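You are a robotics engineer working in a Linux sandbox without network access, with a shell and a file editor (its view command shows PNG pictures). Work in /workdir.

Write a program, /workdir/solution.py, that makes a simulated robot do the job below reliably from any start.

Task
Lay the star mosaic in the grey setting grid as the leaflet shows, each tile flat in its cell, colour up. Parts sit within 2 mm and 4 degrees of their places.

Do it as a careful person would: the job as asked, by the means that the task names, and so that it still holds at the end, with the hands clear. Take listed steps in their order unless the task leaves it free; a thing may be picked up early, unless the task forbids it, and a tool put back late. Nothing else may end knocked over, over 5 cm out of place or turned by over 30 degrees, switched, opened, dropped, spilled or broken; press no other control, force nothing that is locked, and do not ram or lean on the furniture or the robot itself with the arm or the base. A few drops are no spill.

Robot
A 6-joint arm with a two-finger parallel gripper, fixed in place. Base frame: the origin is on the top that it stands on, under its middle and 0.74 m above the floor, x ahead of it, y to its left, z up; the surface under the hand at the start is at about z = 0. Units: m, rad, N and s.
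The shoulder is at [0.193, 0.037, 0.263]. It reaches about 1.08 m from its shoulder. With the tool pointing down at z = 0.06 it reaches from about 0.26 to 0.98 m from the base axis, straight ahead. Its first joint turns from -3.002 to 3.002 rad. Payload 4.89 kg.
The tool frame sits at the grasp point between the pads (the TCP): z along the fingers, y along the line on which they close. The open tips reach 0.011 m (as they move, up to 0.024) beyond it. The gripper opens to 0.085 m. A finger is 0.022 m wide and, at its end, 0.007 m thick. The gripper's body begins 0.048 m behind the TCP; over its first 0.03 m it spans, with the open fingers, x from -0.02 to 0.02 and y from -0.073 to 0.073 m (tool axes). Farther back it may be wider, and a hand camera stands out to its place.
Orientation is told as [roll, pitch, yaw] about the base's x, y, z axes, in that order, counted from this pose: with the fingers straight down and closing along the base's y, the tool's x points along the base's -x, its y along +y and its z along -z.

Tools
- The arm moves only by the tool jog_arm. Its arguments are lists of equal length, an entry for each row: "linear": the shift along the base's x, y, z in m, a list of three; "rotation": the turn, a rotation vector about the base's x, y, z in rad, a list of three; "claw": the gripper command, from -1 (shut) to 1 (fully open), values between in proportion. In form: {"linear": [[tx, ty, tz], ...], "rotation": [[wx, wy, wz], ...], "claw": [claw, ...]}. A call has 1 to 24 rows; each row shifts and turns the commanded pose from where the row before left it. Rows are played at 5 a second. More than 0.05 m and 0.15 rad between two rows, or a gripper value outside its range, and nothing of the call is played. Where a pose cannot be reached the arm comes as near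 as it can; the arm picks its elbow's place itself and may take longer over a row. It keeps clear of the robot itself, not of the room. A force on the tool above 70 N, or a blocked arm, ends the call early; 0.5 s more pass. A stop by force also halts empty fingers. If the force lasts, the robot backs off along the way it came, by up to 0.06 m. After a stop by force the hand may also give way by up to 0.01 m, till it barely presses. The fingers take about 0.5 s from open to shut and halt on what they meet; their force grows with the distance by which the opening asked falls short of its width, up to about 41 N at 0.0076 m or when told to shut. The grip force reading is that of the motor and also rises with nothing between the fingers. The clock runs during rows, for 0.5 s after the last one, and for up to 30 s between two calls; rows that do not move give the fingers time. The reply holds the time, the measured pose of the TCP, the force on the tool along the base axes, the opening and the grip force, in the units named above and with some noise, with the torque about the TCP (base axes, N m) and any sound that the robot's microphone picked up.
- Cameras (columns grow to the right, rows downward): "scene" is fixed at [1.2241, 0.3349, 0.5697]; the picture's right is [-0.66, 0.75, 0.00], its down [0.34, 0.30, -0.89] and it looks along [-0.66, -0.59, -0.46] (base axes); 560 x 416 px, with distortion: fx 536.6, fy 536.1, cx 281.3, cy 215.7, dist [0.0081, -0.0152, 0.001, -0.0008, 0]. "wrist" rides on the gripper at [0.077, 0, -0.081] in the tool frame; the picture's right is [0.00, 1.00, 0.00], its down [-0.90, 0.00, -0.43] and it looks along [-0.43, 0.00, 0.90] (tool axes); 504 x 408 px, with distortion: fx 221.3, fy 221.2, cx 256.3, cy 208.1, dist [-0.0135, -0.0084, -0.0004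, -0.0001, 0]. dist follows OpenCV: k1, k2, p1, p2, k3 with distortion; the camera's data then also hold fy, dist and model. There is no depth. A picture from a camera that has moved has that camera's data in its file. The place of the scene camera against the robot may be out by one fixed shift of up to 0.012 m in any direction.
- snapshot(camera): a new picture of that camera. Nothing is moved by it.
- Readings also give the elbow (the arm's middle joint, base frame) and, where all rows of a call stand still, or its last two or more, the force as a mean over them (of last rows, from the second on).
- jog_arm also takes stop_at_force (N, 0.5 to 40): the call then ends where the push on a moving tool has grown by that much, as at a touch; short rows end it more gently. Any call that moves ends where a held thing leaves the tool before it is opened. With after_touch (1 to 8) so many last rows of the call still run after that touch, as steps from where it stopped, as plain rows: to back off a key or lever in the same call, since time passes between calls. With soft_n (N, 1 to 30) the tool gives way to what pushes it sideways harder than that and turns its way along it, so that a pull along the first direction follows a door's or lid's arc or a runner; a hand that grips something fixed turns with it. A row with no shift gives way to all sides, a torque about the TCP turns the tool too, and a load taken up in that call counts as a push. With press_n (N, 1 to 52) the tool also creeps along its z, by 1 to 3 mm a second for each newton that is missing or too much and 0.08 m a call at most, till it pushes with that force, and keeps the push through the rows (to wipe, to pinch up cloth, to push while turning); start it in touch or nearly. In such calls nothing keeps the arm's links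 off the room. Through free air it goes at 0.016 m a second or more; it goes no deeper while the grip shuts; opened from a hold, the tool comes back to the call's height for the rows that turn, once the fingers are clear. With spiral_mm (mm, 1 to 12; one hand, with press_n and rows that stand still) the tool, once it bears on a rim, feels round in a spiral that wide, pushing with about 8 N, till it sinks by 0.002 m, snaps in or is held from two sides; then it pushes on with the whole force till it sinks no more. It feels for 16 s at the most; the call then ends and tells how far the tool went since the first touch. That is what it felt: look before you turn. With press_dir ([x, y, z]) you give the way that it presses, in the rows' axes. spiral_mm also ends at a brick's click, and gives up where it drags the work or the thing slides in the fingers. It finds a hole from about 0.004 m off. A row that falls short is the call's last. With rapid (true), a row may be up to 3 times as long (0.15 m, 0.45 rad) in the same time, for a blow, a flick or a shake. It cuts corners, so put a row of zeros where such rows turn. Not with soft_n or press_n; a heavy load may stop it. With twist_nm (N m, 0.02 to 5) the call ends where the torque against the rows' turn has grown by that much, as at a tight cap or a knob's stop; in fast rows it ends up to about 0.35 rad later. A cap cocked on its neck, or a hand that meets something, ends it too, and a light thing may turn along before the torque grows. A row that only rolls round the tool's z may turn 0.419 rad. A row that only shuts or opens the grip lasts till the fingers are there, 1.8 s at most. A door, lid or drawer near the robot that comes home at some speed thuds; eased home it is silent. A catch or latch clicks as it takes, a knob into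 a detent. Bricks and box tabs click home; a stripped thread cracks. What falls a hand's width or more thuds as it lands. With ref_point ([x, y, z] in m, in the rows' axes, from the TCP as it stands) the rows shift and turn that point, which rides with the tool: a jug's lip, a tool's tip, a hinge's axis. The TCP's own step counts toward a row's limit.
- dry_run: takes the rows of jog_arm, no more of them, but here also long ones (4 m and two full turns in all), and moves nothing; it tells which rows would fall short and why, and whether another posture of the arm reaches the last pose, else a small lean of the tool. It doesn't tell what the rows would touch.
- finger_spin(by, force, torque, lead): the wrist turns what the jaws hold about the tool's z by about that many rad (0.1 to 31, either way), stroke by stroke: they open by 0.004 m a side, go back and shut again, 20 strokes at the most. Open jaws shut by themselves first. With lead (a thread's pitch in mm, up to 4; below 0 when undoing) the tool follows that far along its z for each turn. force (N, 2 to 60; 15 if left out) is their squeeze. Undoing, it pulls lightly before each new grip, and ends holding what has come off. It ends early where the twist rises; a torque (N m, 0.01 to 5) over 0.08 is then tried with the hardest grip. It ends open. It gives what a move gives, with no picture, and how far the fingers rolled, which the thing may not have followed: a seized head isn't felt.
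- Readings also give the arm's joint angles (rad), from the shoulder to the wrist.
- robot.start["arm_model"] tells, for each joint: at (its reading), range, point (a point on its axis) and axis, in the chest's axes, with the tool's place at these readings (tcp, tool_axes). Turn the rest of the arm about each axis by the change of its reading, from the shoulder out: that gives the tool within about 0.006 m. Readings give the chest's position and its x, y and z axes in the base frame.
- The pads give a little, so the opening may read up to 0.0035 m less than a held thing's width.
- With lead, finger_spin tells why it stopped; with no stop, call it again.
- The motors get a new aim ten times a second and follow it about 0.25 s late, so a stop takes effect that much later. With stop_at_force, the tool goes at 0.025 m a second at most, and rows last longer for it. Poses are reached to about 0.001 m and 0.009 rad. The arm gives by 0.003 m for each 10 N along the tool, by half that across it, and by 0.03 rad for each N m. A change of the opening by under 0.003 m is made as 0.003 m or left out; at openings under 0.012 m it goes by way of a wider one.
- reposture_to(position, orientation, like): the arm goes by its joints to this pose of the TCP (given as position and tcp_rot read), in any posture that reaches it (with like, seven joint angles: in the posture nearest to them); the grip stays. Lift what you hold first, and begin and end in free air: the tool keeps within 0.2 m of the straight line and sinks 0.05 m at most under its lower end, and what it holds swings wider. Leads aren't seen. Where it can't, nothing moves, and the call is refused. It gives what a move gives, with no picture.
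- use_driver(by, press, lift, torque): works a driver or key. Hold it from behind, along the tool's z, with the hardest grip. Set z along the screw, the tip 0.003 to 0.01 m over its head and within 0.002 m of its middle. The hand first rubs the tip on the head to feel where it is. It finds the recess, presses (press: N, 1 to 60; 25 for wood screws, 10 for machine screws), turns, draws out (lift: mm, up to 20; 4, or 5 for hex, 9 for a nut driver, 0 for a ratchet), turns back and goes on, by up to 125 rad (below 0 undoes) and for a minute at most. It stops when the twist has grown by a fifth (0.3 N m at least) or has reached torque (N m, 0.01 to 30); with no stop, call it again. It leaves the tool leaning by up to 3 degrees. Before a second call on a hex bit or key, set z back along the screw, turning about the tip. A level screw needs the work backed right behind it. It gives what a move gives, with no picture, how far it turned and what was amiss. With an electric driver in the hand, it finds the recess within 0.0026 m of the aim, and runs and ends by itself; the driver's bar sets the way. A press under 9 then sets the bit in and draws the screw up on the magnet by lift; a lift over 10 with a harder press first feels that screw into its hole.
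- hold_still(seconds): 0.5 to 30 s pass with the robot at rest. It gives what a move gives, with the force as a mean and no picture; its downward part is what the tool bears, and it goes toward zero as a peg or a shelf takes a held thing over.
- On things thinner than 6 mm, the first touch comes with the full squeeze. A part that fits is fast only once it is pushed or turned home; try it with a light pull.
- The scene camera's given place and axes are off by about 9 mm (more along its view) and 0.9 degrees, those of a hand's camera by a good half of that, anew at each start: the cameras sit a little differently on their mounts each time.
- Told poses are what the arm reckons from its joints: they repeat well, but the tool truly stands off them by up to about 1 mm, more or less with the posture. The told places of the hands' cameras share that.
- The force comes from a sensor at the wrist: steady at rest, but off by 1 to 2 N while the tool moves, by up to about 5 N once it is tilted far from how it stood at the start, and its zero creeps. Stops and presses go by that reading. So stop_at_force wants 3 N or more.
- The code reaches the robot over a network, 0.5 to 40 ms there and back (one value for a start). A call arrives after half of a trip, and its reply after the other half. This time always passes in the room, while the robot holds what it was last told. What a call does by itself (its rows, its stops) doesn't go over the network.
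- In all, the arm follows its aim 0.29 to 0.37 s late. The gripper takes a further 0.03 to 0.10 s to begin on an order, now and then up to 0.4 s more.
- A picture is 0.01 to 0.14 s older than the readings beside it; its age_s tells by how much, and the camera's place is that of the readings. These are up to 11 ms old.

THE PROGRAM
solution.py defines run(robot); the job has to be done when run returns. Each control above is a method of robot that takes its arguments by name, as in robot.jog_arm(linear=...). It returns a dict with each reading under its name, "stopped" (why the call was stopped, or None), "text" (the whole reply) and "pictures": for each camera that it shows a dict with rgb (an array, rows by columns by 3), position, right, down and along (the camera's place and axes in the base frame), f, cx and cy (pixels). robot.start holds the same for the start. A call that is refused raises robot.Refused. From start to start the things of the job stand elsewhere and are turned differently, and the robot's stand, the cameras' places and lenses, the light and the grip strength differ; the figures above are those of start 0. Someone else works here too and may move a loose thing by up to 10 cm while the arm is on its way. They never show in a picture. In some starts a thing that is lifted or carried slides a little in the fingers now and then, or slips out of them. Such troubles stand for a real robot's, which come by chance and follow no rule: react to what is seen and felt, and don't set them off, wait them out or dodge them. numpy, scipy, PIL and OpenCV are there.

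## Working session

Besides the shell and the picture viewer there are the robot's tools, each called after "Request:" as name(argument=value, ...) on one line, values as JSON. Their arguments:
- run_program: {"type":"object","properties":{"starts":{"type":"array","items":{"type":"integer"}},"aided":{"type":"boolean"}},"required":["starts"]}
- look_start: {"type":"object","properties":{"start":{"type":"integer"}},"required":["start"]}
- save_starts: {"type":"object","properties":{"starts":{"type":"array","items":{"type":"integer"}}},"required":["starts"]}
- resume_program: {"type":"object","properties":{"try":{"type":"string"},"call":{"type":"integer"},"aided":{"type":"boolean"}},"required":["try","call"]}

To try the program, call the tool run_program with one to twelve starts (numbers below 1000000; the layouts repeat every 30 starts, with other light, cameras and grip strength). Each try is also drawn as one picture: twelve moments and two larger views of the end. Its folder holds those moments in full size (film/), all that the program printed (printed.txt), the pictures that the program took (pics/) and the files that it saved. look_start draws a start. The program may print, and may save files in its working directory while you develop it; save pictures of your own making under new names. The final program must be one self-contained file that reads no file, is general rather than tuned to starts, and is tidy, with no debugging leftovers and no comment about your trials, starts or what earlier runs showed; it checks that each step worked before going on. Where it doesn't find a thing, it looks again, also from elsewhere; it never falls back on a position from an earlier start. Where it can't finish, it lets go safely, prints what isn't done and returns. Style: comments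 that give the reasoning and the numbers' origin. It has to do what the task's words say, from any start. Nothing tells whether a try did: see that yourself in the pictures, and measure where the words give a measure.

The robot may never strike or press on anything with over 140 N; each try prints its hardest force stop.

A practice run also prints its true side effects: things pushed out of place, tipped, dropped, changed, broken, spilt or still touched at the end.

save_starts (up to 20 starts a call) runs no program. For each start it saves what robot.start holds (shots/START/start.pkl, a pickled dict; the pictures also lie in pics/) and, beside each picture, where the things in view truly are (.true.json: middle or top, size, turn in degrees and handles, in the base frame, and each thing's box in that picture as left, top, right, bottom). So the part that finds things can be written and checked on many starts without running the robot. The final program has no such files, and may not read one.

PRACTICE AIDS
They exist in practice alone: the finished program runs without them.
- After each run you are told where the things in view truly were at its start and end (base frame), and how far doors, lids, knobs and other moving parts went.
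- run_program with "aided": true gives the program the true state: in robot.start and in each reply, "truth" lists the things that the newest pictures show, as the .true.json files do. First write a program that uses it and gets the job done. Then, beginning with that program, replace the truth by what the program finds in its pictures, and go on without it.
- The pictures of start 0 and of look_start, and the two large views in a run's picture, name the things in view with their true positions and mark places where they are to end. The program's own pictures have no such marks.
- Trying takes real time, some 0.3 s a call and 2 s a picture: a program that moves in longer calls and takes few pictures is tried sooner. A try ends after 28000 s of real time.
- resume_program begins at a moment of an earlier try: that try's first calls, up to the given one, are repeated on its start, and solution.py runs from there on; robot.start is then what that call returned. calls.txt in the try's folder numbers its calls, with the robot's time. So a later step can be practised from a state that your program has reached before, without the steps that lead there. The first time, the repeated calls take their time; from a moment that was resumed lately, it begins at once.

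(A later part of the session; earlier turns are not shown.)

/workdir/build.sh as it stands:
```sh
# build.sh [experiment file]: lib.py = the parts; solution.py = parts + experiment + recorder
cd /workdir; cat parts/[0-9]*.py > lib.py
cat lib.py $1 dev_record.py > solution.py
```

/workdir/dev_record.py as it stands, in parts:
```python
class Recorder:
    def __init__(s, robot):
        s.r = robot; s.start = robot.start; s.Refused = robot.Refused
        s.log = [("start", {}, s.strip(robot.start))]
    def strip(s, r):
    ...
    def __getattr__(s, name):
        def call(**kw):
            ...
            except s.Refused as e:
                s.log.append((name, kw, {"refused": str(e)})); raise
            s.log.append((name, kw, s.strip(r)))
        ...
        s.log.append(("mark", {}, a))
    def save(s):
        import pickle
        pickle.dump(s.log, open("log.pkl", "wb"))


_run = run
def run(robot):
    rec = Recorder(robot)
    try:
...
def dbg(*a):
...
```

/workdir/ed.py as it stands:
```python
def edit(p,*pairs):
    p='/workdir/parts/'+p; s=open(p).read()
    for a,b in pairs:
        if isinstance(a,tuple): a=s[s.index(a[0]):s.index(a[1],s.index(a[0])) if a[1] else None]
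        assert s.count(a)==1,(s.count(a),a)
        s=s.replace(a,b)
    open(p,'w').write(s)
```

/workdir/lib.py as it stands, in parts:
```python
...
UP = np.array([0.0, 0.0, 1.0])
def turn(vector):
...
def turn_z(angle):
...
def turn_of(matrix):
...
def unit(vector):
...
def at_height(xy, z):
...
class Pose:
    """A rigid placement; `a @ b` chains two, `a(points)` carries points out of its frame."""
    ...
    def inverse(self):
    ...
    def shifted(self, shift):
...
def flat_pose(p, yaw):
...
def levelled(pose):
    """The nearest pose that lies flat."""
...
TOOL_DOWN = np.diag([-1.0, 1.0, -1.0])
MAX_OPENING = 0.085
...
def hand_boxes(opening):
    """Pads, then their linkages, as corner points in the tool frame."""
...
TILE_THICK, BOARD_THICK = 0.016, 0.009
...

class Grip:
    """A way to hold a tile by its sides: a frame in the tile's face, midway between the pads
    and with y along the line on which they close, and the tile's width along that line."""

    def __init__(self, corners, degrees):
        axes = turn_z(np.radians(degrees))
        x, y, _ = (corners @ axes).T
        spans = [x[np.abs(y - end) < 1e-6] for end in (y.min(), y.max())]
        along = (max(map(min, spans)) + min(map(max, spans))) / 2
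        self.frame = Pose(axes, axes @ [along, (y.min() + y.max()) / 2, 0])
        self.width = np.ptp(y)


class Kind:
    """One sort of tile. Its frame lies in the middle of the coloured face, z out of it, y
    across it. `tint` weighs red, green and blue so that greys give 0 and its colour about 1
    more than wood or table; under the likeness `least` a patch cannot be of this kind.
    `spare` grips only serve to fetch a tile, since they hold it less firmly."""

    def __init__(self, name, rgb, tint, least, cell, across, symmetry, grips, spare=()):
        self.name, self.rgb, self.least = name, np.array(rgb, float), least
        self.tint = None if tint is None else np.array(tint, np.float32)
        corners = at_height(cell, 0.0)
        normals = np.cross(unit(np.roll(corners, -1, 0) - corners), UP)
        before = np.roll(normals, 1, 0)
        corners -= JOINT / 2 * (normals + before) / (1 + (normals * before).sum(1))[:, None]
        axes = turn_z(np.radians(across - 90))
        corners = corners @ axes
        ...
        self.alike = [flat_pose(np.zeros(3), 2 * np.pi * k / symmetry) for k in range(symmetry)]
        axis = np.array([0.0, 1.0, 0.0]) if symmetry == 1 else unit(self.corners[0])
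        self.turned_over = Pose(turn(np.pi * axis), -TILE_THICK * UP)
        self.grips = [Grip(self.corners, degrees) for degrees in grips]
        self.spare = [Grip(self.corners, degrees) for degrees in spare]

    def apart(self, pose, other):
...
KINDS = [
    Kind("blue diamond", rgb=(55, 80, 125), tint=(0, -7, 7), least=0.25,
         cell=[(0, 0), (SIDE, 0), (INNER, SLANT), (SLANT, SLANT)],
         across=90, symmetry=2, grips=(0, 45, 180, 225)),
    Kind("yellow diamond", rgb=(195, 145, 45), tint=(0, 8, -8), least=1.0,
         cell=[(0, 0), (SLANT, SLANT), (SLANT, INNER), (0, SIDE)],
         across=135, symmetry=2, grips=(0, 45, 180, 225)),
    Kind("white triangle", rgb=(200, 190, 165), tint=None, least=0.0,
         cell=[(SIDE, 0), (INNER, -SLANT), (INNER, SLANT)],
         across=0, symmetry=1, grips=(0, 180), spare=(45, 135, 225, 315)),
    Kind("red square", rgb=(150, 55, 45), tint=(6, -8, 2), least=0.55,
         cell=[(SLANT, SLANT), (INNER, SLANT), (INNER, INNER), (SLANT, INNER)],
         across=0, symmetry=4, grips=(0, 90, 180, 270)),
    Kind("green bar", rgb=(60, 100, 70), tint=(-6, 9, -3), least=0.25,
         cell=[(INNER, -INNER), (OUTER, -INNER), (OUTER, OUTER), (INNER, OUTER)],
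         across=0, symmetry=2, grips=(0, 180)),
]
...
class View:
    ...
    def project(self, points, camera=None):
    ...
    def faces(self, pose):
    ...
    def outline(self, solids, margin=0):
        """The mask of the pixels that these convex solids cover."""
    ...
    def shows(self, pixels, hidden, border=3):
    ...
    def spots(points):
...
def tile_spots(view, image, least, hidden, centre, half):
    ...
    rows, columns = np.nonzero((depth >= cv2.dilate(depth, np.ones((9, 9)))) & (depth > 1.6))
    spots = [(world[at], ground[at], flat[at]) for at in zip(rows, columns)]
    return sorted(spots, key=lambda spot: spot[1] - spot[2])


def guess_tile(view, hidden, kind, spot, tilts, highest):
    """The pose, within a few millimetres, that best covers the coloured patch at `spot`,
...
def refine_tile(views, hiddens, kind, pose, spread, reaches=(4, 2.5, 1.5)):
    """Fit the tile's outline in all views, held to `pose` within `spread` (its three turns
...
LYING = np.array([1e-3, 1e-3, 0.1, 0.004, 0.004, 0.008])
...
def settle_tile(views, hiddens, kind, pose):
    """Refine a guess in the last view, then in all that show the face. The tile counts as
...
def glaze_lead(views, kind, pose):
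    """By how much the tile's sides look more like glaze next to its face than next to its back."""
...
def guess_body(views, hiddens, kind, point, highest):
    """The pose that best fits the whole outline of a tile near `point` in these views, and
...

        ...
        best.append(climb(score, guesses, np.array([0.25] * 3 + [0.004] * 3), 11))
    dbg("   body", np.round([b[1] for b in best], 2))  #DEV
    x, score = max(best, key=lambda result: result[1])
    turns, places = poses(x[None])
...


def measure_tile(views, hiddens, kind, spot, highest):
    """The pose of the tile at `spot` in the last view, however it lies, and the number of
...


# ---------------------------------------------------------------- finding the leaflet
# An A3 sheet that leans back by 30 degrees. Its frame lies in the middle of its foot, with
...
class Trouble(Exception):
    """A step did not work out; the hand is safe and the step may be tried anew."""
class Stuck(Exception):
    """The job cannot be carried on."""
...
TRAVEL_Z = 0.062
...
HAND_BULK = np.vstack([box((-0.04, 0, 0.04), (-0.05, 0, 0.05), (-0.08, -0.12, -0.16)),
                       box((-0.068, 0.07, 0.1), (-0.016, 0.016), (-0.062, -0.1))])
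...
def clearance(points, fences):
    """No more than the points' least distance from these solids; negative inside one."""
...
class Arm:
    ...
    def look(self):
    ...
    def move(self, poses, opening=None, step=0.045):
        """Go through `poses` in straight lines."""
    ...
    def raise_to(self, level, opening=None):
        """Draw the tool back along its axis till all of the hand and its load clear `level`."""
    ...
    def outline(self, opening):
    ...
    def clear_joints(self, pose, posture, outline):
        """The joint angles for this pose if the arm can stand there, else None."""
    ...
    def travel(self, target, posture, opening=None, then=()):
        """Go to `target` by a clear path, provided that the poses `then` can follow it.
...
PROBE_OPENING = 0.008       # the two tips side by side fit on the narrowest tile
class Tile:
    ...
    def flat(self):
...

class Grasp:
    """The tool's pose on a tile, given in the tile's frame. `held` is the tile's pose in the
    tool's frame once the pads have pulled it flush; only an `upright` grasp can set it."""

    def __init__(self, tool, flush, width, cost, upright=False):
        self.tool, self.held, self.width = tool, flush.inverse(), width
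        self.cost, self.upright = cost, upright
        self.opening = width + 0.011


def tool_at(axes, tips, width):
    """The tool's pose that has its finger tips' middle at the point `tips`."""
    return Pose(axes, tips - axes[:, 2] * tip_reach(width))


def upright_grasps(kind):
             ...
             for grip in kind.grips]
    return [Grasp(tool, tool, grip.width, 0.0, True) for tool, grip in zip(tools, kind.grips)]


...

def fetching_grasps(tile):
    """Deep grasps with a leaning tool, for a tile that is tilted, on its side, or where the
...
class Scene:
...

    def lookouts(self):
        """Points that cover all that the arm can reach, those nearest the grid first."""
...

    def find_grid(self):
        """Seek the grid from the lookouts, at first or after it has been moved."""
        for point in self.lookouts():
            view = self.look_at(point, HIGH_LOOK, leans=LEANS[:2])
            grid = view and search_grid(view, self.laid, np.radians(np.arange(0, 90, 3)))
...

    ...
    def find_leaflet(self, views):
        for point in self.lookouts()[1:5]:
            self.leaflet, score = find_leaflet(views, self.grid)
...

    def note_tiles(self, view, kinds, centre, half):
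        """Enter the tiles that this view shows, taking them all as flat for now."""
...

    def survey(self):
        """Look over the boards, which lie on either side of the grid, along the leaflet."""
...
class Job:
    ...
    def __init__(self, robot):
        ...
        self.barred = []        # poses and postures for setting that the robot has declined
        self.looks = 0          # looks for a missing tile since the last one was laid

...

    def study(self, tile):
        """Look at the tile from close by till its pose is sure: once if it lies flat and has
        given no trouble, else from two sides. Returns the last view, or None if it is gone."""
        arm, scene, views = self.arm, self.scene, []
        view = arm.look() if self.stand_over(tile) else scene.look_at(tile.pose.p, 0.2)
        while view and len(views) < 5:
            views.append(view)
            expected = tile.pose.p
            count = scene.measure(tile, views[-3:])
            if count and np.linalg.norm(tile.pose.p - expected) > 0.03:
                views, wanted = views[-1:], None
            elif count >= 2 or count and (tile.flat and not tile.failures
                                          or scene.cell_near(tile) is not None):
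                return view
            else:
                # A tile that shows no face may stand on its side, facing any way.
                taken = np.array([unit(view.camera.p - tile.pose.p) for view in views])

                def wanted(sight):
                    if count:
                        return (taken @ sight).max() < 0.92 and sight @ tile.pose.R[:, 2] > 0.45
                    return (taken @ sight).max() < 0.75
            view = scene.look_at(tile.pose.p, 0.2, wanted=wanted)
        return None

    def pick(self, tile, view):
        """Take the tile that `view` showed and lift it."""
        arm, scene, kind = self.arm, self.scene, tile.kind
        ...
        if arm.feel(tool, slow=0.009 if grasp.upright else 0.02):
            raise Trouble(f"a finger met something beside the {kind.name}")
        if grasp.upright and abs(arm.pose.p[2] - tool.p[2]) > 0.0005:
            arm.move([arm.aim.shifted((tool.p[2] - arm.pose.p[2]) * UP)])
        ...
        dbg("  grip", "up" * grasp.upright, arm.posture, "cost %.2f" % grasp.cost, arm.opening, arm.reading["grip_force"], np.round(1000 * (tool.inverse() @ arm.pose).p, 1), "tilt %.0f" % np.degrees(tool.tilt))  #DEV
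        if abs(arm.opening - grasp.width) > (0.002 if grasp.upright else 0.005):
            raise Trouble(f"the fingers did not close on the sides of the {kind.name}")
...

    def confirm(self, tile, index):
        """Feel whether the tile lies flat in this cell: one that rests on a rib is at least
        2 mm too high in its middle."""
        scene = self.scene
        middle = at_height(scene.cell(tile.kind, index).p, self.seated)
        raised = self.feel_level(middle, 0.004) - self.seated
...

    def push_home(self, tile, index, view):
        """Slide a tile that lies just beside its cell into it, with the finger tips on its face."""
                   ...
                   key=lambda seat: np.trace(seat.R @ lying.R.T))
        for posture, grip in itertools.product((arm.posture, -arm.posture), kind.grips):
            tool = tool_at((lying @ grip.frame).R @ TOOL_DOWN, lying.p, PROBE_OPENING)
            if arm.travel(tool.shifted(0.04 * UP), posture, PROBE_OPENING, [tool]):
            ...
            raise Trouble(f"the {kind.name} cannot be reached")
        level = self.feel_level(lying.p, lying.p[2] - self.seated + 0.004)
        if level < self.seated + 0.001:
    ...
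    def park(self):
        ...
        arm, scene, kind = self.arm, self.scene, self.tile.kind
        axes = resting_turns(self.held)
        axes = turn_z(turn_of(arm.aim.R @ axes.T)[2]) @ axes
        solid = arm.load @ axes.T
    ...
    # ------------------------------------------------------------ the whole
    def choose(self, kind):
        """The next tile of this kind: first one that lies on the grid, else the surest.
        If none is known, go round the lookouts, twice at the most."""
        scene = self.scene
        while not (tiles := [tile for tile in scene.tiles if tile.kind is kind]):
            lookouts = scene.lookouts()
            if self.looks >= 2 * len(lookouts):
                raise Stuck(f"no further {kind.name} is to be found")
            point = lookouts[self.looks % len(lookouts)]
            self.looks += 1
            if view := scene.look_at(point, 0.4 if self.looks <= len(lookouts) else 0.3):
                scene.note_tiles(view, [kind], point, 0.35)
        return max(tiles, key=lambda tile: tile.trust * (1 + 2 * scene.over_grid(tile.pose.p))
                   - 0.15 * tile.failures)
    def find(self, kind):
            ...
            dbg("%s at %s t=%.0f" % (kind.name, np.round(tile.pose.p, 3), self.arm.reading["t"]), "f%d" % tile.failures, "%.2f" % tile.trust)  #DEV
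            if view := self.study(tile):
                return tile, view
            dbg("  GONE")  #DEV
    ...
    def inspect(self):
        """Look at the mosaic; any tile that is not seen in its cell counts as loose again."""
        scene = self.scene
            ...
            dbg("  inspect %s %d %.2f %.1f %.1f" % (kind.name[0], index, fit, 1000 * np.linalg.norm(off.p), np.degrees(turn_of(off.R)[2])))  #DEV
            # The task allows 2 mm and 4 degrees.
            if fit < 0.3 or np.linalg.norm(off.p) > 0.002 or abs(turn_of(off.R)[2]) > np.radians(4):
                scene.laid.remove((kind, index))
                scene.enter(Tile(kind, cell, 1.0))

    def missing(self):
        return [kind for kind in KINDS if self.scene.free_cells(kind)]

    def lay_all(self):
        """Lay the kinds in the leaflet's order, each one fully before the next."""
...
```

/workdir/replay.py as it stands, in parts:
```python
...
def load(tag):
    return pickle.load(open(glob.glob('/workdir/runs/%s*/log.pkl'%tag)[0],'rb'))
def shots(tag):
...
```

```bash
cd /workdir; python - <<'E'
from ed import edit
edit('10_geometry.py',(('class Grip:','class Kind:'),'''class Grip:
    """A way to hold a tile, in the tile's frame: a frame with y along the line on which the
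    pads close, the tile's width along that line, and the points midway between the pads at
    which both meet the tile."""

    def __init__(self, frame, width, patch):
        self.frame, self.width, self.patch = frame, width, patch


def side_grip(corners, degrees):
    """By two sides or corners. The frame lies in the tile's face."""
    axes = turn_z(np.radians(degrees))
    x, y, _ = (corners @ axes).T
    spans = [x[np.abs(y - end) < 1e-6] for end in (y.min(), y.max())]
    along = (max(map(min, spans)) + min(map(max, spans))) / 2
    top = axes @ [along, (y.min() + y.max()) / 2, 0]
    return Grip(Pose(axes, top), np.ptp(y), np.array([top, top - TILE_THICK * UP]))


def face_grip(corners, side):
    """By face and back, 6 mm or more from the corners and at most 20 mm from the middle."""
    middle = corners.mean(0) - TILE_THICK / 2 * UP
    patch = np.clip(0.6 * (corners - corners.mean(0)), -0.02, 0.02)
    return Grip(Pose(turn([side * np.pi / 2, 0, 0]), middle), TILE_THICK, middle + patch)


'''),
('''        self.grips = [Grip(self.corners, degrees) for degrees in grips]
        self.spare = [Grip(self.corners, degrees) for degrees in spare]
''','''        self.grips, self.spare = ([side_grip(self.corners, degrees + flip)
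                                   for flip in (0, 180) for degrees in group]
                                  for group in (grips, spare))
        self.spare += [face_grip(self.corners, side) for side in (1, -1)]
'''),
('''         across=90, symmetry=2, grips=(0, 45, 180, 225)),''','''         across=90, symmetry=2, grips=(0, 45), spare=(22.5,)),'''),
('''         across=135, symmetry=2, grips=(0, 45, 180, 225)),''','''         across=135, symmetry=2, grips=(0, 45), spare=(22.5,)),'''),
('grips=(0, 180), spare=(45, 135, 225, 315)','grips=(0,), spare=(45, 90, 135)'),
('grips=(0, 90, 180, 270)','grips=(0, 90)'),
('symmetry=2, grips=(0, 180)','symmetry=2, grips=(0,)'),
('''        axis = np.array([0.0, 1.0, 0.0]) if symmetry == 1 else unit(self.corners[0])
''','''        axis = unit(self.corners[0]) if len(grips) > 1 else np.array([0.0, 1.0, 0.0])
'''))
edit('45_tiles.py',('''    spots = [(world[at], ground[at], flat[at]) for at in zip(rows, columns)]
    return sorted(spots, key=lambda spot: spot[1] - spot[2])
''','''    spots = []
    for at in sorted(zip(rows, columns), key=lambda at: ground[at] - flat[at]):
        if all(np.linalg.norm(world[at] - spot[0]) > 0.018 for spot in spots):
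            spots.append((world[at], ground[at], flat[at]))
    return spots
'''),
(('def measure_tile(','# ---------------------------------------------------------------- finding the leaflet'),'''def measure_body(views, hiddens, kind, point, highest):
    """The pose of a tile by its whole outline, or None. Other grey things pass for a tile
    less easily the more views there are, and have no band of glaze."""
    pose, score = guess_body(views, hiddens, kind, point, highest)
    dbg("   body %.2f tilt %.0f glaze %.2f" % (score, np.degrees(np.arccos(pose.R[2, 2])), glaze_lead(views, kind, pose)))  #DEV
    if score < 0.86 - 0.05 * len(views) or kind.tint is not None and glaze_lead(views, kind, pose) < 0.1:
        return None
    return levelled(pose) if pose.R[2, 2] > np.cos(np.radians(7)) else pose


def measure_face(views, hiddens, kind, spot, highest, least_fit):
    """The pose of the tile whose face is at `spot` in the last view, or None, and the number
    of the views that show this face."""
    best, best_fit = (None, 0), least_fit
    for tilts in ((0.0,), (0.25, 0.5, 0.75)):
        pose, score = guess_tile(views[-1], hiddens[-1], kind, spot, tilts, highest)
        dbg("   score %.2f" % score) if score < 0.78 else 0  #DEV
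        if score < 0.78:
            continue
        pose, fit, count = settle_tile(views, hiddens, kind, pose)
        dbg("   try", tilts[0], "%.2f %.2f" % (score, fit), count, "tilt %.0f" % np.degrees(pose.tilt), "low %.1f" % (1000 * pose(kind.solid)[:, 2].min()))  #DEV
        if fit > best_fit and -0.006 < pose(kind.solid)[:, 2].min() < highest + 0.008:
            # A steeper pose has to do clearly better than a flatter one.
            best, best_fit = (pose, count), fit + 0.03
        if best_fit > 0.88:
            break
    return best


'''),('''    dbg("   body", np.round([b[1] for b in best], 2))  #DEV
''',''))
edit('60_grasps.py',(('class Grasp:','def tool_at('),'''class Grasp:
    """The tool's pose on a tile, given in the tile's frame. `held` is the tile's pose in the
    tool's frame once the pads have pulled it flush. Only a grasp at no cost is upright and
    can set the tile; the others still hold if the tool stops short by `give`."""

    def __init__(self, tool, flush, width, cost=0.0, give=0.0):
        self.tool, self.held, self.width = tool, flush.inverse(), width
        self.cost, self.give, self.upright = cost, give, cost == 0
        # 5.5 mm of play a side, and more where the pads come askew.
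        askew = abs(tool.R[:, 2] @ flush.R[:, 1])
        self.opening = min(width + 0.011 + 0.02 * askew, MAX_OPENING)


'''),('Grasp(tool, tool, grip.width, 0.0, True)','Grasp(tool, tool, grip.width)'),
(('def fetching_grasps(',None),'''LEAN_STEP = np.radians(8)
RESTING_TURNS = np.array([TOOL_DOWN @ turn(steps * LEAN_STEP * axis)
                          for axis in np.eye(3)[:2] for steps in range(-7, 8)])


def resting_turn(kind, held, width):
    """The tool's best axes for laying down a tile that it holds so, and their merit: 2 if
    the tile is then flat, over 1.72 if it falls flat (each kind does from 48 degrees or
    less), and else up to 1 as it comes to stand on a long side, to be taken again from there."""
    ups = RESTING_TURNS[:, 2]
    foot = (ups @ held(kind.solid).T).min(1)
    pads, rest = np.vstack(hand_boxes(width)[:2]), np.vstack(hand_boxes(width)[2:] + [HAND_BULK])
    clear = ((ups @ pads.T).min(1) > foot - 0.004) & ((ups @ rest.T).min(1) > foot + 0.011)
    ups = ups @ held.R
    sides = np.cross(np.roll(kind.corners, -1, 0) - kind.corners, UP)
    sides = unit(sides[np.linalg.norm(sides, axis=1) > 0.03])
    merits = np.where(ups[:, 2] > 0.72, 1 + ups[:, 2], -(ups @ sides.T).min(1)) - 2 * ~clear
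    return RESTING_TURNS[merits.argmax()], merits.max()


def deep_grasp(tile, grip, flush, roll, cost):
    """The grasp with the pads turned by `roll` from the axes `flush`, as deep as the ground
    allows, up to 9 mm; or None if that is too little."""
    axes = flush @ turn([roll, 0, 0])
    world = tile.pose.R @ axes
    if world[2, 2] > -0.55:
        return None
    weights = np.exp(-grip.patch @ flush[:, 2] / 0.004)
    anchor = weights @ grip.patch / weights.sum()
    tips = anchor + grip.width / 2 * abs(np.sin(roll)) * axes[:, 2]
    points = tip_points(grip.width, grip.width + 0.011)

    def depth_to(level):
        lowest = (tile.pose @ tool_at(axes, tips, grip.width))(points)[:, 2].min()
        return (level - lowest) / world[2, 2]

    # A tile on the table may lie against a board, which then stops a finger. The lower
    # corner of a leaning pad gets deepest, so the hold is moved to 5.5 mm from that.
    ground = tile.solid[:, 2].min()
    board = max(ground, BOARD_THICK)
    if depth_to(board) < 0.007 and abs(world[2, 0]) > 0.2:
        tips = tips + 0.0055 * np.sign(world[2, 0]) * axes[:, 0]
    depth = min(0.009, depth_to(ground + 0.002))
    if depth < 0.0045:
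        return None
    cost += np.arccos(-world[2, 2]) + 4 * abs(roll) + 150 * np.clip(0.007 - depth_to(board), 0, 0.01)
    tool = tool_at(axes, tips + depth * axes[:, 2], grip.width)
    return Grasp(tool, Pose(flush @ axes.T, anchor) @ tool.shifted(-anchor), grip.width, cost,
                 depth - 0.004)


def fetching_grasps(tile):
    """Deep grasps with a leaning tool, for a tile that does not lie flat and face up, or
    lies where the upright tool cannot go."""
    kind, grasps = tile.kind, []
    for grip, steps in itertools.product(kind.grips + kind.spare, range(-22, 23)):
        flush = grip.frame.R @ turn([0, steps * LEAN_STEP, 0]) @ TOOL_DOWN
        if tile.pose.R[2] @ flush[:, 2] > -0.2:
            continue
        held = tool_at(flush, grip.patch.mean(0), grip.width).inverse()
        merit = resting_turn(kind, held, grip.width)[1]
        if merit > (1 if tile.pose.R[2, 2] > -0.3 else 0.75):
            cost = 1 + 2 * (2 - merit) + 0.5 * np.arccos(-flush[2, 2]) + (grip in kind.spare)
            grasps += filter(None, (deep_grasp(tile, grip, flush, roll, cost)
                                    for roll in (0, -0.15, 0.15, -0.3, 0.3, -0.5, 0.5)))
    return grasps
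'''))
edit('70_scene.py',(('    def lookouts(self):','    def find_grid(self):'),'''    def lookouts(self, first):
        """The point `first`, then points that cover all that the arm can reach, nearest first."""
        points = [at_height(self.arm.kinematics.shoulder, 0) + radius * turn_z(bearing)[:, 0]
                  for radius, step in ((0.38, 0.8), (0.78, 0.45))
                  for bearing in step * np.arange(-4, 5) if abs(bearing) < 1.9]
        return [at_height(first, 0)] + sorted(points, key=lambda p: np.linalg.norm(p - first))

'''),('''        for point in self.lookouts():
''','''        for point in self.lookouts(np.array([0.45, -0.15, 0]) if self.grid is None else self.grid.p):
'''),('self.lookouts()[1:5]','self.lookouts(self.grid.p)[1:5]'),
(('    def note_tiles(','    def survey('),'''    def note_tiles(self, view, kinds, centre, half, any_side=False):
        """Enter the tiles whose faces this view shows, taking them as flat for now. White ones,
        whose faces look grey when they lean, are also sought by their whole outline, and so
        are the others with `any_side`."""
        for kind in kinds:
            hidden, found = self.hidden(view, kind), []
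            for spot in self.spots(view, hidden, kind, centre, half):
                point, low, high = spot
                if any(tile.covers(point) for tile in found):
                    continue
                pose, score = guess_tile(view, hidden, kind, spot, (0.0,), self.highest_rest(point))
                pose, fit = refine_tile([view], [hidden], kind, pose, LYING / 2, (2, 1.5))
                trust = score * (0.2 + 0.7 * fit) * min(1, (high - low) / 0.6)
                # The grey sides of other tiles get a trust of up to a third as white faces.
                if score > 0.35 and (kind.tint is not None or trust > (0.3 if self.over_grid(point) else 0.5)):
                    found.append(Tile(kind, levelled(pose), trust))
            if any_side or kind.tint is None:
                for point, *_ in self.spots(view, hidden, kind, centre, half, True)[:16]:
                    if not any(tile.covers(point) for tile in found + self.tiles):
                        pose = measure_body([view], [hidden], kind, point, BOARD_THICK)
                        found += [Tile(kind, pose, 0.51)] if pose else []
            for tile in found:
                self.enter(tile)

    def measure(self, tile, views):
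        """Measure the tile in the last view and as many before it as show it. If it has been
        moved, take the nearest of its kind. Returns the number of views that agree on it."""
        kind = tile.kind
        hiddens = [self.hidden(view, kind) for view in views]
        # Off the grid, a white face that fits less than well is better judged by its body.
        least_fit = 0.85 if kind.tint is None and not self.over_grid(tile.pose.p) else 0.6
        if tile.trust == 1 and (len(views) > 1 or self.over_grid(tile.pose.p)):
            pose, fit, count = settle_tile(views, hiddens, kind, tile.pose)
            dbg("   follow %.2f" % fit, count, "tilt %.0f" % np.degrees(pose.tilt))  #DEV
            if fit > max(0.8, least_fit):
                tile.pose = pose
                return count
        others = [other for other in self.tiles if other is not tile and other.trust > 0.5]
        tries = [(np.linalg.norm(spot[0] - tile.pose.p) + 0.03 * any_side, any_side, spot)
                 for any_side in (False, True)
                 for spot in self.spots(views[-1], hiddens[-1], kind, tile.pose.p, 0.16, any_side)
                 if tile.covers(spot[0]) or not any(other.covers(spot[0]) for other in others
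                                                    if any_side or other.kind is kind)]
        for _, any_side, spot in sorted(tries, key=lambda entry: entry[0])[:5]:
            highest = self.highest_rest(spot[0])
            if any_side:
                # Views from before the tile was found elsewhere may not show it.
                showing = [(view, hidden) for view, hidden in zip(views, hiddens)
                           if view is views[-1] or view.shows(view.project(spot[0][None]), hidden, 20)[0]]
                pose, count = measure_body(*zip(*showing), kind, spot[0], highest), len(showing)
            else:
                pose, count = measure_face(views, hiddens, kind, spot, highest, least_fit)
            if pose:
                tile.pose, tile.trust = pose, 1.0
                self.enter(tile)
                return count
        return 0

'''))
edit('80_job.py',(('    def study(','    def pick('),'''    def study(self, tile):
        """Look at the tile from close by till its pose is sure. One view will do for a flat
        tile whose height is going to be felt; else it takes two from different sides.
        Returns the last view, or None if the tile is gone."""
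        arm, scene, views, count = self.arm, self.scene, [], 0
        grasp = self.stand_over(tile)
        simple = grasp and grasp.upright and not tile.failures
        view = arm.look() if grasp else scene.look_at(tile.pose.p, 0.2)
        for _ in range(4):
            if view is None:
                break
            views.append(view)
            expected = tile.pose.p
            count = scene.measure(tile, views[-3:])
            if count and np.linalg.norm(tile.pose.p - expected) > 0.03:
                views, count = views[-1:], 1
            elif count > 1 or count and simple and tile.flat and not scene.over_grid(tile.pose.p):
                break
            taken = np.array([unit(view.camera.p - tile.pose.p) for view in views])
            face = tile.pose.R[:, 2] if count else UP
            view = (scene.look_at(tile.pose.p, 0.2, wanted=lambda sight:
                                  (taken @ sight).max() < 0.9 and sight @ face > 0.45)
                    or scene.look_at(tile.pose.p, 0.2,
                                     wanted=lambda sight: (taken @ sight).max() < 0.96))
        return views[-1] if count else None

'''),
('''            raise Trouble(f"a finger met something beside the {kind.name}")
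''','''            # The tips go 1.5 mm farther as they close, so the tool makes room for that.
            if (tool.p - arm.pose.p) @ tool.R[:, 2] > grasp.give:
                raise Trouble(f"a finger met something beside the {kind.name}")
            arm.move([arm.aim.shifted(-0.0015 * tool.R[:, 2])])
'''),
('(0.002 if grasp.upright else 0.005)','(0.002 if grasp.upright else 0.007)'),
('''        axes = resting_turns(self.held)
''','''        axes = resting_turn(kind, self.held, self.grasp.width)[0]
'''),
(('    def choose(','        return max(tiles, key'),'''    def choose(self, kind):
        """The next tile of this kind: first one that lies on the grid, else the surest. If none
        is known, go round the lookouts, twice at the most, from where the last one was."""
        scene = self.scene
        lookouts = scene.lookouts(self.last_seen.get(kind, scene.grid.p))
        while not (tiles := [tile for tile in scene.tiles if tile.kind is kind]):
            rounds, number = divmod(self.looks, len(lookouts))
            if rounds == 2:
                raise Stuck(f"no further {kind.name} is to be found")
            self.looks += 1
            if view := scene.look_at(lookouts[number], 0.4 - 0.1 * rounds):
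                scene.note_tiles(view, [kind], lookouts[number], 0.35, any_side=True)
'''),
('''            if view := self.study(tile):
''','''            if self.looks == 0:
                self.last_seen[kind] = tile.pose.p
            if view := self.study(tile):
'''),
('''        self.looks = 0          # looks''','''        self.last_seen = {}     # for each kind, where a search for it begins
        self.looks = 0          # looks'''),
(('    def confirm(','    def push_home('),'''    def lies_flat(self, kind, index):
        """Feel whether a tile lies flat in this cell: one that rests on a rib is at least
        2 mm too high in its middle. The tool is upright and near by."""
        middle = at_height(self.scene.cell(kind, index).p, self.seated)
        raised = self.feel_level(middle, 0.004) - self.seated
        dbg("  SEAT %.1f" % (1000 * raised), "RAISED" * int(raised > .001))  #DEV
        self.arm.raise_to(TRAVEL_Z)
        return -0.002 < raised < 0.001

    def confirm(self, tile, index):
        if not self.lies_flat(tile.kind, index):
            raise Trouble(f"the {tile.kind.name} does not lie flat in its cell")
        self.scene.tiles.remove(tile)
        self.scene.laid.append((tile.kind, index))
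        self.looks = 0

    def reach_over(self, kind, pose):
        """Bring the closed fingers upright over a tile that lies flat in this pose."""
        arm = self.arm
        for posture, grip in itertools.product((arm.posture, -arm.posture), kind.grips):
            tool = tool_at((pose @ grip.frame).R @ TOOL_DOWN, pose.p, PROBE_OPENING)
            if arm.travel(tool.shifted(0.04 * UP), posture, PROBE_OPENING, [tool]):
                return
        raise Trouble(f"the {kind.name} cannot be reached")

'''),
(('''        for posture, grip in itertools.product((arm.posture, -arm.posture), kind.grips):
            tool = tool_at((lying''','''        level = self.feel_level(lying.p'''),'''        self.reach_over(kind, lying)
'''),
(('''        """Look at the mosaic; any''','''        scene = self.scene
        view = scene.look_at(scene.grid.p, 0.23)'''),'''        """Look at the mosaic. The dark joints blur the outlines by a millimetre or two, so a
        tile that seems out of place is felt again; if that fails it counts as loose."""
'''),
(('''            # The task allows 2 mm''','''    def missing('''),'''            # The task allows 2 mm and 4 degrees.
            if fit < 0.3 or np.linalg.norm(off.p) > 0.002 or abs(turn_of(off.R)[2]) > np.radians(4):
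                scene.laid.remove((kind, index))
                tile = Tile(kind, cell, 1.0)
                scene.enter(tile)
                self.reach_over(kind, cell)
                self.confirm(tile, index)

'''))
E
sh build.sh; cat > t_grasp.py <<'E'
import grab,lib,time,numpy as np
from lib import *
lib.dbg=lambda *a:None
def feasible(job,tile,n=3):
    arm=job.arm; t=time.time(); clutter=job.scene.clutter([]); out=[]; tot=0
    for grasp,posture in job.plans(tile):
        tot+=1; tool=tile.pose@grasp.tool
        fingers=tool(tip_points(grasp.width,grasp.opening)); rest=tool(np.vstack(hand_boxes(grasp.opening)[2:]+[HAND_BULK]))
        if clearance(np.vstack([fingers,rest]),clutter)<0 or rest[:,2].min()<.014: continue
        o=arm.outline(grasp.opening)
        if any(arm.clear_joints(p,posture,o) is None for p in(tool,tool.shifted(-STAND_OFF*tool.R[:,2]))): continue
        out.append((grasp,posture,tool))
    print(' ',len(out),'of',tot,'%.1fs'%(time.time()-t))
    for g,p,tool in out[:n]:
        print('    cost %.2f post %d w %.0f tilt %.0f rel %.0f roll %.0f give %.1f low %.1f merit %.2f'%(g.cost,p,1000*g.width,np.degrees(tool.tilt),np.degrees(np.arccos(-g.held.R[2,2])),np.degrees(np.arcsin((g.tool.R[:,2]@g.held.R[1]))),1000*g.give,1000*tool(tip_points(g.width,g.opening))[:,2].min(),resting_turn(tile.kind,g.held,g.width)[1]))
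if __name__=='__main__':
  k=KINDS[2]
  for tag,s,P in(('017_start47',(437,440),(.158,.134,.014)),('017_start47',(295,307),(.106,.196,.01)),('017_start51',(320,323),(.931,-.537,.012)),('017_start51',(263,274),(.945,-.427,.01))):
    job=grab.scene(tag); V=grab.views(tag,s); views=[V[i] for i in s]
    tile=Tile(k,flat_pose(np.array(P)+.008*UP,0),.5); job.scene.tiles=[tile]
    lib.dbg=lambda *a:print(*a,end=';')
    print(job.scene.measure(tile,views),np.round(tile.pose.p,3),np.round(tile.pose.R[:,2],2)); feasible(job,tile)
  for k in KINDS:
    for name,R in(('down',turn([np.pi,0,0])),('side',turn([-np.pi/2 if k is KINDS[2] else np.pi/2,0,0]))):
        p=Pose(turn_z(.4)@R,[.6,.1,0]); p=p.shifted(-p(k.solid)[:,2].min()*UP); print(k.name,name,end=''); feasible(job,Tile(k,p,1),1)
E
python t_grasp.py
```

```text
   score 0.54;   score 0.73;   body 0.85 tilt 92 glaze 0.32;2 [0.155 0.127 0.015] [-0.43 -0.9  -0.03]
  2 of 284 0.2s
    cost 3.83 post -1 w 16 tilt 31 rel 90 roll 0 give 5.0 low 7.7 merit 1.74
    cost 4.73 post -1 w 16 tilt 31 rel 90 roll 9 give 5.0 low 5.7 merit 1.74
   try 0.0 1.00 0.90 2 tilt 0 low 0.9;2 [0.107 0.196 0.017] [ 0. -0.  1.]
  94 of 620 0.4s
    cost 2.10 post 1 w 29 tilt 32 rel 32 roll 0 give 5.0 low 5.8 merit 2.00
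    cost 2.10 post 1 w 29 tilt 32 rel 32 roll 0 give 5.0 low 5.8 merit 2.00
    cost 2.38 post 1 w 29 tilt 40 rel 40 roll 0 give 5.0 low 5.8 merit 2.00
   score 0.63;   try 0.25 0.78 0.30 2 tilt 24 low 1.2;   body 0.89 tilt 31 glaze 0.50;2 [ 0.931 -0.544  0.019] [ 0.32 -0.4   0.86]
  10 of 748 0.4s
    cost 6.54 post 1 w 58 tilt 30 rel 56 roll 29 give 0.9 low 2.0 merit 1.99
    cost 6.60 post 1 w 58 tilt 30 rel 56 roll -29 give 0.9 low 2.0 merit 1.91
    cost 6.88 post 1 w 16 tilt 30 rel 90 roll -29 give 4.1 low 0.3 merit 1.74
   try 0.0 1.00 0.96 2 tilt 0 low -0.9;2 [ 0.945 -0.428  0.015] [-0.  0.  1.]
  34 of 620 0.3s
    cost 2.81 post 1 w 58 tilt 16 rel 16 roll -0 give 5.0 low 4.6 merit 2.00
    cost 2.81 post 1 w 58 tilt 16 rel 16 roll 0 give 5.0 low 4.6 merit 2.00
    cost 3.12 post 1 w 58 tilt 24 rel 24 roll 0 give 5.0 low 4.2 merit 2.00
blue diamond down  111 of 264 0.2s
    cost 5.53 post 1 w 30 tilt 28 rel 152 roll 0 give 5.0 low 5.0 merit 0.74
blue diamond side  187 of 362 0.3s
    cost 3.30 post 1 w 16 tilt 0 rel 90 roll 0 give 5.0 low 14.4 merit 1.74
yellow diamond down  111 of 264 0.2s
    cost 5.53 post 1 w 30 tilt 28 rel 152 roll 0 give 5.0 low 5.0 merit 0.74
yellow diamond side  187 of 362 0.3s
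    cost 3.30 post 1 w 16 tilt 0 rel 90 roll 0 give 5.0 low 14.4 merit 1.74
white triangle down  161 of 334 0.3s
    cost 5.80 post 1 w 29 tilt 36 rel 144 roll 0 give 5.0 low 4.9 merit 0.74
white triangle side  175 of 252 0.3s
    cost 3.37 post 1 w 16 tilt 4 rel 90 roll 0 give 5.0 low 11.0 merit 1.74
red square down  210 of 336 0.3s
    cost 5.02 post 1 w 43 tilt 12 rel 168 roll 0 give 5.0 low 5.7 merit 0.87
red square side  298 of 496 0.4s
    cost 2.09 post 1 w 43 tilt 26 rel 64 roll 0 give 5.0 low 8.6 merit 1.96
green bar down  97 of 192 0.2s
    cost 5.22 post 1 w 18 tilt 12 rel 168 roll 0 give 5.0 low 5.7 merit 0.83
green bar side  94 of 168 0.2s
    cost 3.83 post 1 w 16 tilt 4 rel 90 roll -0 give 5.0 low 4.0 merit 1.74
```

```bash
cd /workdir
python -m pyflakes lib.py 2>&1 | head; python - <<'E'
import re
s=open('/workdir/dev_record.py').read()
s=s.replace('''s.log = [("start", {}, s.strip(robot.start))]''','''s.f = open("log.pkl", "wb"); s.put(("start", {}, s.strip(robot.start)))
    def put(s, e):
        import pickle
        pickle.dump(e, s.f); s.f.flush()''')
s=s.replace('s.log.append(','s.put(')
s=s[:s.index('    def save(s):')]+'    def save(s):\n        s.f.close()\n'+s[s.index('\n\n_run = run'):]
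open('/workdir/dev_record.py','w').write(s)
s=open('/workdir/replay.py').read()
s=s.replace('''    return pickle.load(open(glob.glob('/workdir/runs/%s*/log.pkl'%tag)[0],'rb'))''','''    f=open(glob.glob('/workdir/runs/%s*/log.pkl'%tag)[0],'rb'); out=[]
    try:
        while True: out.append(pickle.load(f))
    except (EOFError,pickle.UnpicklingError): pass
    return out[0] if isinstance(out[0],list) else out''')
open('/workdir/replay.py','w').write(s)
E
cat dev_record.py; df -h /workdir | tail -1; du -sh runs; sed -n '/def lay_one/,/def missing/p' parts/80_job.py
```

```text
python3.13: No module named pyflakes


class Recorder:
    def __init__(s, robot):
        s.r = robot; s.start = robot.start; s.Refused = robot.Refused
        s.f = open("log.pkl", "wb"); s.put(("start", {}, s.strip(robot.start)))
    def put(s, e):
        import pickle
        pickle.dump(e, s.f); s.f.flush()
    def strip(s, r):
        r = dict(r)
        if "pictures" in r:
            r["pictures"] = {k: {**v, "rgb": cv2.imencode(".png", v["rgb"], [cv2.IMWRITE_PNG_COMPRESSION, 1])[1]} for k, v in r["pictures"].items()}
        return r
    def __getattr__(s, name):
        def call(**kw):
            try:
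                r = getattr(s.r, name)(**kw)
            except s.Refused as e:
                s.put((name, kw, {"refused": str(e)})); raise
            s.put((name, kw, s.strip(r)))
            return r
        return call
    def mark(s, *a):
        s.put(("mark", {}, a))
    def save(s):
        s.f.close()


_run = run
def run(robot):
    rec = Recorder(robot)
    try:
        _run(rec)
    finally:
        rec.save()


def dbg(*a):
    with open("dbg.txt", "a") as f:
        print(*a, file=f)
/dev/vda        252G  2.0G   80G   3% /
601M	runs
    def lay_one(self, kind):
        tile, view = self.find(kind)
        if tile.failures:
            self.scene.note_tiles(view, KINDS, tile.pose.p, 0.12)
        index = self.scene.cell_near(tile)
        if index is not None and tile.failures % 4 < 3:
            self.push_home(tile, index, view)
        else:
            self.pick(tile, view)
            index = self.set_down() if self.grasp.upright else None
        if index is None:
            self.park()
        else:
            self.confirm(tile, index)

    def recover(self):
        """Make the hand free and clear again. A tile that it has lost is sought under it."""
        arm, scene = self.arm, self.scene
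        arm.grip(arm.asked if self.held else arm.opening + 0.006)
        if self.held and not self.gripping():
            place = (arm.pose @ self.held).p
            self.let_go()
            rest = FLOOR_Z + RIB_HIGH if scene.over_grid(place) else BOARD_THICK / 2
            self.tile.pose.p = at_height(place, rest + TILE_THICK)
        arm.raise_to(TRAVEL_Z)
        if self.held:
            self.park()

    def inspect(self):
        """Look at the mosaic. The dark joints blur the outlines by a millimetre or two, so a
        tile that seems out of place is felt again; if that fails it counts as loose."""
        scene = self.scene
        view = scene.look_at(scene.grid.p, 0.23)
        if not (view and scene.check_grid(view)):
            raise Trouble("the mosaic is not to be seen where it was")
        for kind, index in list(scene.laid):
            cell = scene.cell(kind, index)
            pose, fit = refine_tile([view], [grown(view.hand, 2)], kind, cell,
                                    LYING * [1, 1, 0.3, 0.5, 0.5, 0.01], (2.5, 1.5))
            off = cell.inverse() @ pose
            dbg("  inspect %s %d %.2f %.1f %.1f" % (kind.name[0], index, fit, 1000 * np.linalg.norm(off.p), np.degrees(turn_of(off.R)[2])))  #DEV
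            # The task allows 2 mm and 4 degrees.
            if fit < 0.3 or np.linalg.norm(off.p) > 0.002 or abs(turn_of(off.R)[2]) > np.radians(4):
                scene.laid.remove((kind, index))
                tile = Tile(kind, cell, 1.0)
                scene.enter(tile)
                self.reach_over(kind, cell)
                self.confirm(tile, index)

    def missing(self):
```

```bash
cd /workdir; sh build.sh; cat > t_rep2.py <<'E'
"""replay a run with the present lib as far as it goes"""
import sys,lib,replay,numpy as np,time
lib.dbg=lambda *a:print(*a)
for tag in sys.argv[1:]:
    R=replay.Replay(tag); job=lib.Job(R); t=time.time()
    try: job.prepare(R.start); print('prepared %.0fs'%(time.time()-t),[(np.round(x.pose.p,3).tolist(),round(float(x.trust),2),round(np.degrees(x.pose.tilt))) for x in job.scene.tiles if x.kind is lib.KINDS[2]]); job.lay_all()
    except replay.End as e: print(e)
E
python t_rep2.py 017_start47 017_start52 2>&1 | cut -c1-330 | grep -v "^  \(held\|cell\|stop\|felt\|grip\|SEAT\)" | head -60
```

```text
calibrated 7 0.95
gauge 0.80 level 24.3
   body 0.22 tilt 87 glaze 0.00
   body 0.93 tilt 86 glaze 0.19
   body 0.67 tilt 32 glaze 0.69
mount [ 0.0011 -0.001  -0.0048  0.0049 -0.0001  0.0017] [0.3529 0.0513 0.0245] [-0.002   0.0014  0.7879]
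[[0.84, 0.83, 0.81, 0.72], [0.75, 0.61, 0.7, 0.54], [0.8, 0.78, 0.78, 0.51], [0.86, 0.82, 0.79, 0.8], [0.85, 0.86, 0.85, 0.81]]
prepared 7s [([0.148, 0.239, 0.025], 0.8, 0), ([0.106, 0.198, 0.018], 0.78, 0), ([0.053, 0.395, 0.022], 0.78, 0), ([0.153, 0.125, 0.016], 0.51, 86)]
blue diamond at [0.209 0.472 0.021] t=54 f0 0.84
   try 0.0 1.00 0.98 1 tilt 0 low 9.2
blue diamond at [0.178 0.353 0.026] t=86 f0 0.83
   try 0.0 1.00 0.96 1 tilt 0 low 10.2
blue diamond at [0.297 0.382 0.026] t=118 f0 0.81
   try 0.0 1.00 0.99 1 tilt 0 low 10.5
TROUBLE nothing is to be felt where a face should be
blue diamond at [0.299 0.381 0.026] t=142 f1 1.00
   try 0.0 0.81 0.96 1 tilt 0 low 10.0
TROUBLE the arm did not get through: None
diverged at 97: jog_arm
calibrated 7 0.91
gauge 0.73 level 23.8
   body 0.59 tilt 5 glaze 0.05
   body 0.60 tilt 68 glaze 0.00
   body 0.49 tilt 106 glaze 0.03
   body 0.50 tilt 15 glaze 0.05
   body 0.98 tilt 28 glaze 0.13
   body 0.73 tilt 147 glaze 0.22
   body 0.55 tilt 74 glaze 0.45
   body 0.44 tilt 43 glaze 0.04
   body 0.46 tilt 14 glaze 0.00
   body 0.50 tilt 55 glaze 0.08
mount [ 0.0037 -0.0057 -0.0052  0.0021  0.0031  0.0045] [0.4988 0.0622 0.0243] [-0.0055  0.0033  0.8553]
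[[0.8, 0.64, 0.62, 0.66], [0.48, 0.61, 0.44, 0.35], [0.86, 0.51], [0.78, 0.78, 0.66, 0.71], [0.73, 0.76, 0.72, 0.64, 0.11]]
prepared 9s [([0.208, 0.078, 0.017], 0.86, 0), ([0.133, 0.327, 0.036], 0.51, 28)]
blue diamond at [0.193 0.264 0.024] t=56 f0 0.80
   try 0.0 1.00 0.92 1 tilt 0 low 11.7
blue diamond at [0.301 0.422 0.026] t=109 f0 0.66
   try 0.0 1.00 0.88 1 tilt 0 low 12.8
blue diamond at [0.337 0.189 0.027] t=154 f0 0.64
   try 0.0 1.00 0.89 1 tilt 0 low 11.7
blue diamond at [0.367 0.308 0.026] t=184 f0 0.62
   try 0.0 1.00 0.89 1 tilt 0 low 12.5
yellow diamond at [0.322 0.355 0.025] t=218 f0 0.61
   try 0.0 1.00 0.89 1 tilt 0 low 10.9
yellow diamond at [0.191 0.399 0.025] t=247 f0 0.48
   try 0.0 0.98 0.77 1 tilt 0 low 10.6
   try 0.25 1.00 0.78 1 tilt 0 low 11.1
  park [ 0.424 -0.087  0.   ] True 3.4
yellow diamond at [ 0.424 -0.087  0.02 ] t=281 f0 1.00
   try 0.0 1.00 0.90 1 tilt 0 low 6.0
yellow diamond at [0.411 0.264 0.026] t=310 f0 0.44
   try 0.0 0.96 0.91 1 tilt 0 low 11.1
yellow diamond at [0.183 0.17  0.026] t=350 f0 0.35
   try 0.0 1.00 0.87 1 tilt 0 low 12.9
white triangle at [0.208 0.078 0.017] t=397 f0 0.86
TROUBLE the arm did not get through: None
diverged at 241: jog_arm
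```

```bash
cd /workdir; for t in 016_start30 017_start56 017_start52; do echo $t; grep inspect runs/$t/dbg.txt | head -24 | awk '{printf "%s:%s/%s/%s ", $2,$4,$5,$6}'; echo; done; python sm.py 017_start52 395 440 -v | cut -c1-600; python - <<'E'
import replay
L=replay.load('017_start52'); print([ (i,L[i-1][2].get('t')) for i,(n,k,r) in enumerate(L) if n=='snapshot' and 1800<(L[i-1][2].get('t') or 0)<1860])
E
```

```text
016_start30
blue:3/0.68/0.9 blue:1/0.72/1.0 blue:2/0.75/0.4 blue:0/0.58/1.9 yellow:1/0.62/1.7 yellow:2/0.70/1.3 yellow:0/0.52/1.7 yellow:3/0.58/1.8 white:1/0.97/0.2 white:0/0.91/0.7 white:2/0.99/0.1 white:3/0.98/0.8 red:2/0.73/0.9 red:1/0.79/0.9 red:3/0.76/0.7 red:0/0.69/0.7 green:2/0.86/0.6 green:1/0.80/0.8 green:0/0.71/0.4 green:3/0.89/0.5 
017_start56
b:0.62/1.1/0.8 b:0.71/1.2/0.3 b:0.72/0.8/0.8 b:0.72/1.2/-0.2 y:0.68/1.5/-0.1 y:0.71/0.8/0.4 y:0.61/1.8/-1.1 y:0.64/1.5/-1.0 w:0.92/0.4/0.1 w:0.99/0.6/-0.1 w:0.97/0.3/0.1 w:0.97/0.4/0.4 r:0.63/0.8/0.2 r:0.80/0.7/-0.3 r:0.76/0.2/0.2 r:0.72/0.3/0.2 g:0.66/0.3/-0.2 g:0.83/0.7/0.1 g:0.84/0.5/0.0 g:0.79/0.8/0.1 
017_start52
b:0.78/0.8/-0.6 b:0.80/0.4/-0.2 b:0.68/1.2/-1.0 b:0.50/0.7/-0.2 y:0.64/1.1/-1.1 y:0.50/1.2/-0.1 y:0.61/2.3/1.1 y:0.49/2.0/0.1 w:0.94/1.2/0.1 w:0.99/0.4/-0.3 w:0.96/0.6/0.1 w:0.79/0.8/-0.3 r:0.58/0.6/-0.5 r:0.77/0.7/0.1 r:0.44/0.6/0.0 r:0.70/1.0/-0.2 g:0.71/0.1/-0.2 g:0.61/0.7/0.1 g:0.80/0.4/-0.4 g:0.74/0.6/0.3 b:0.93/0.8/-0.2 b:0.73/1.8/-0.4 b:0.51/1.5/-1.4 b:0.70/0.9/-0.0 
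== 017_start52
white triangle at [0.208 0.078 0.017] t=397 f0 0.86; try 0.0 1.00 0.96 1 tilt 0 low 6.6; grip 1 cost 1.92 0.0196 0.1 [0.2 0.1 -0.2] tilt 32; TROUBLE the fingers did not close on the sides of the white triangle
white triangle at [0.21 0.076 0.023] t=420 f1 1.00; try 0.0 1.00 0.96 1 tilt 0 low 5.8; follow 0.91 2 tilt 0; grip 1 cost 2.20 0.028 24.5 [-0.4 0.1 -0.] tilt 40; park [0.424 -0.087 0.] True 0.5
[(1037, 1803.1), (1040, 1807.4), (1050, 1826.8), (1060, 1839.3), (1063, 1841.7), (1073, 1855.7), (1076, 1858.3)]
```

```bash
cd /workdir; python - <<'E'
from ed import edit
edit('80_job.py',('''        """Look at the mosaic. The dark joints blur the outlines by a millimetre or two, so a
        tile that seems out of place is felt again; if that fails it counts as loose."""
''','''        """Look at the mosaic. A tile that is not seen in its cell counts as loose again. The
        dark joints blur the outlines, so one that only seems a little off is first felt."""
'''),('''                self.reach_over(kind, cell)
                self.confirm(tile, index)
''','''                if fit >= 0.3:
                    self.reach_over(kind, cell)
                    self.confirm(tile, index)
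'''))
E
sh build.sh; python -c "import solution"
```

```text
(no output)
```

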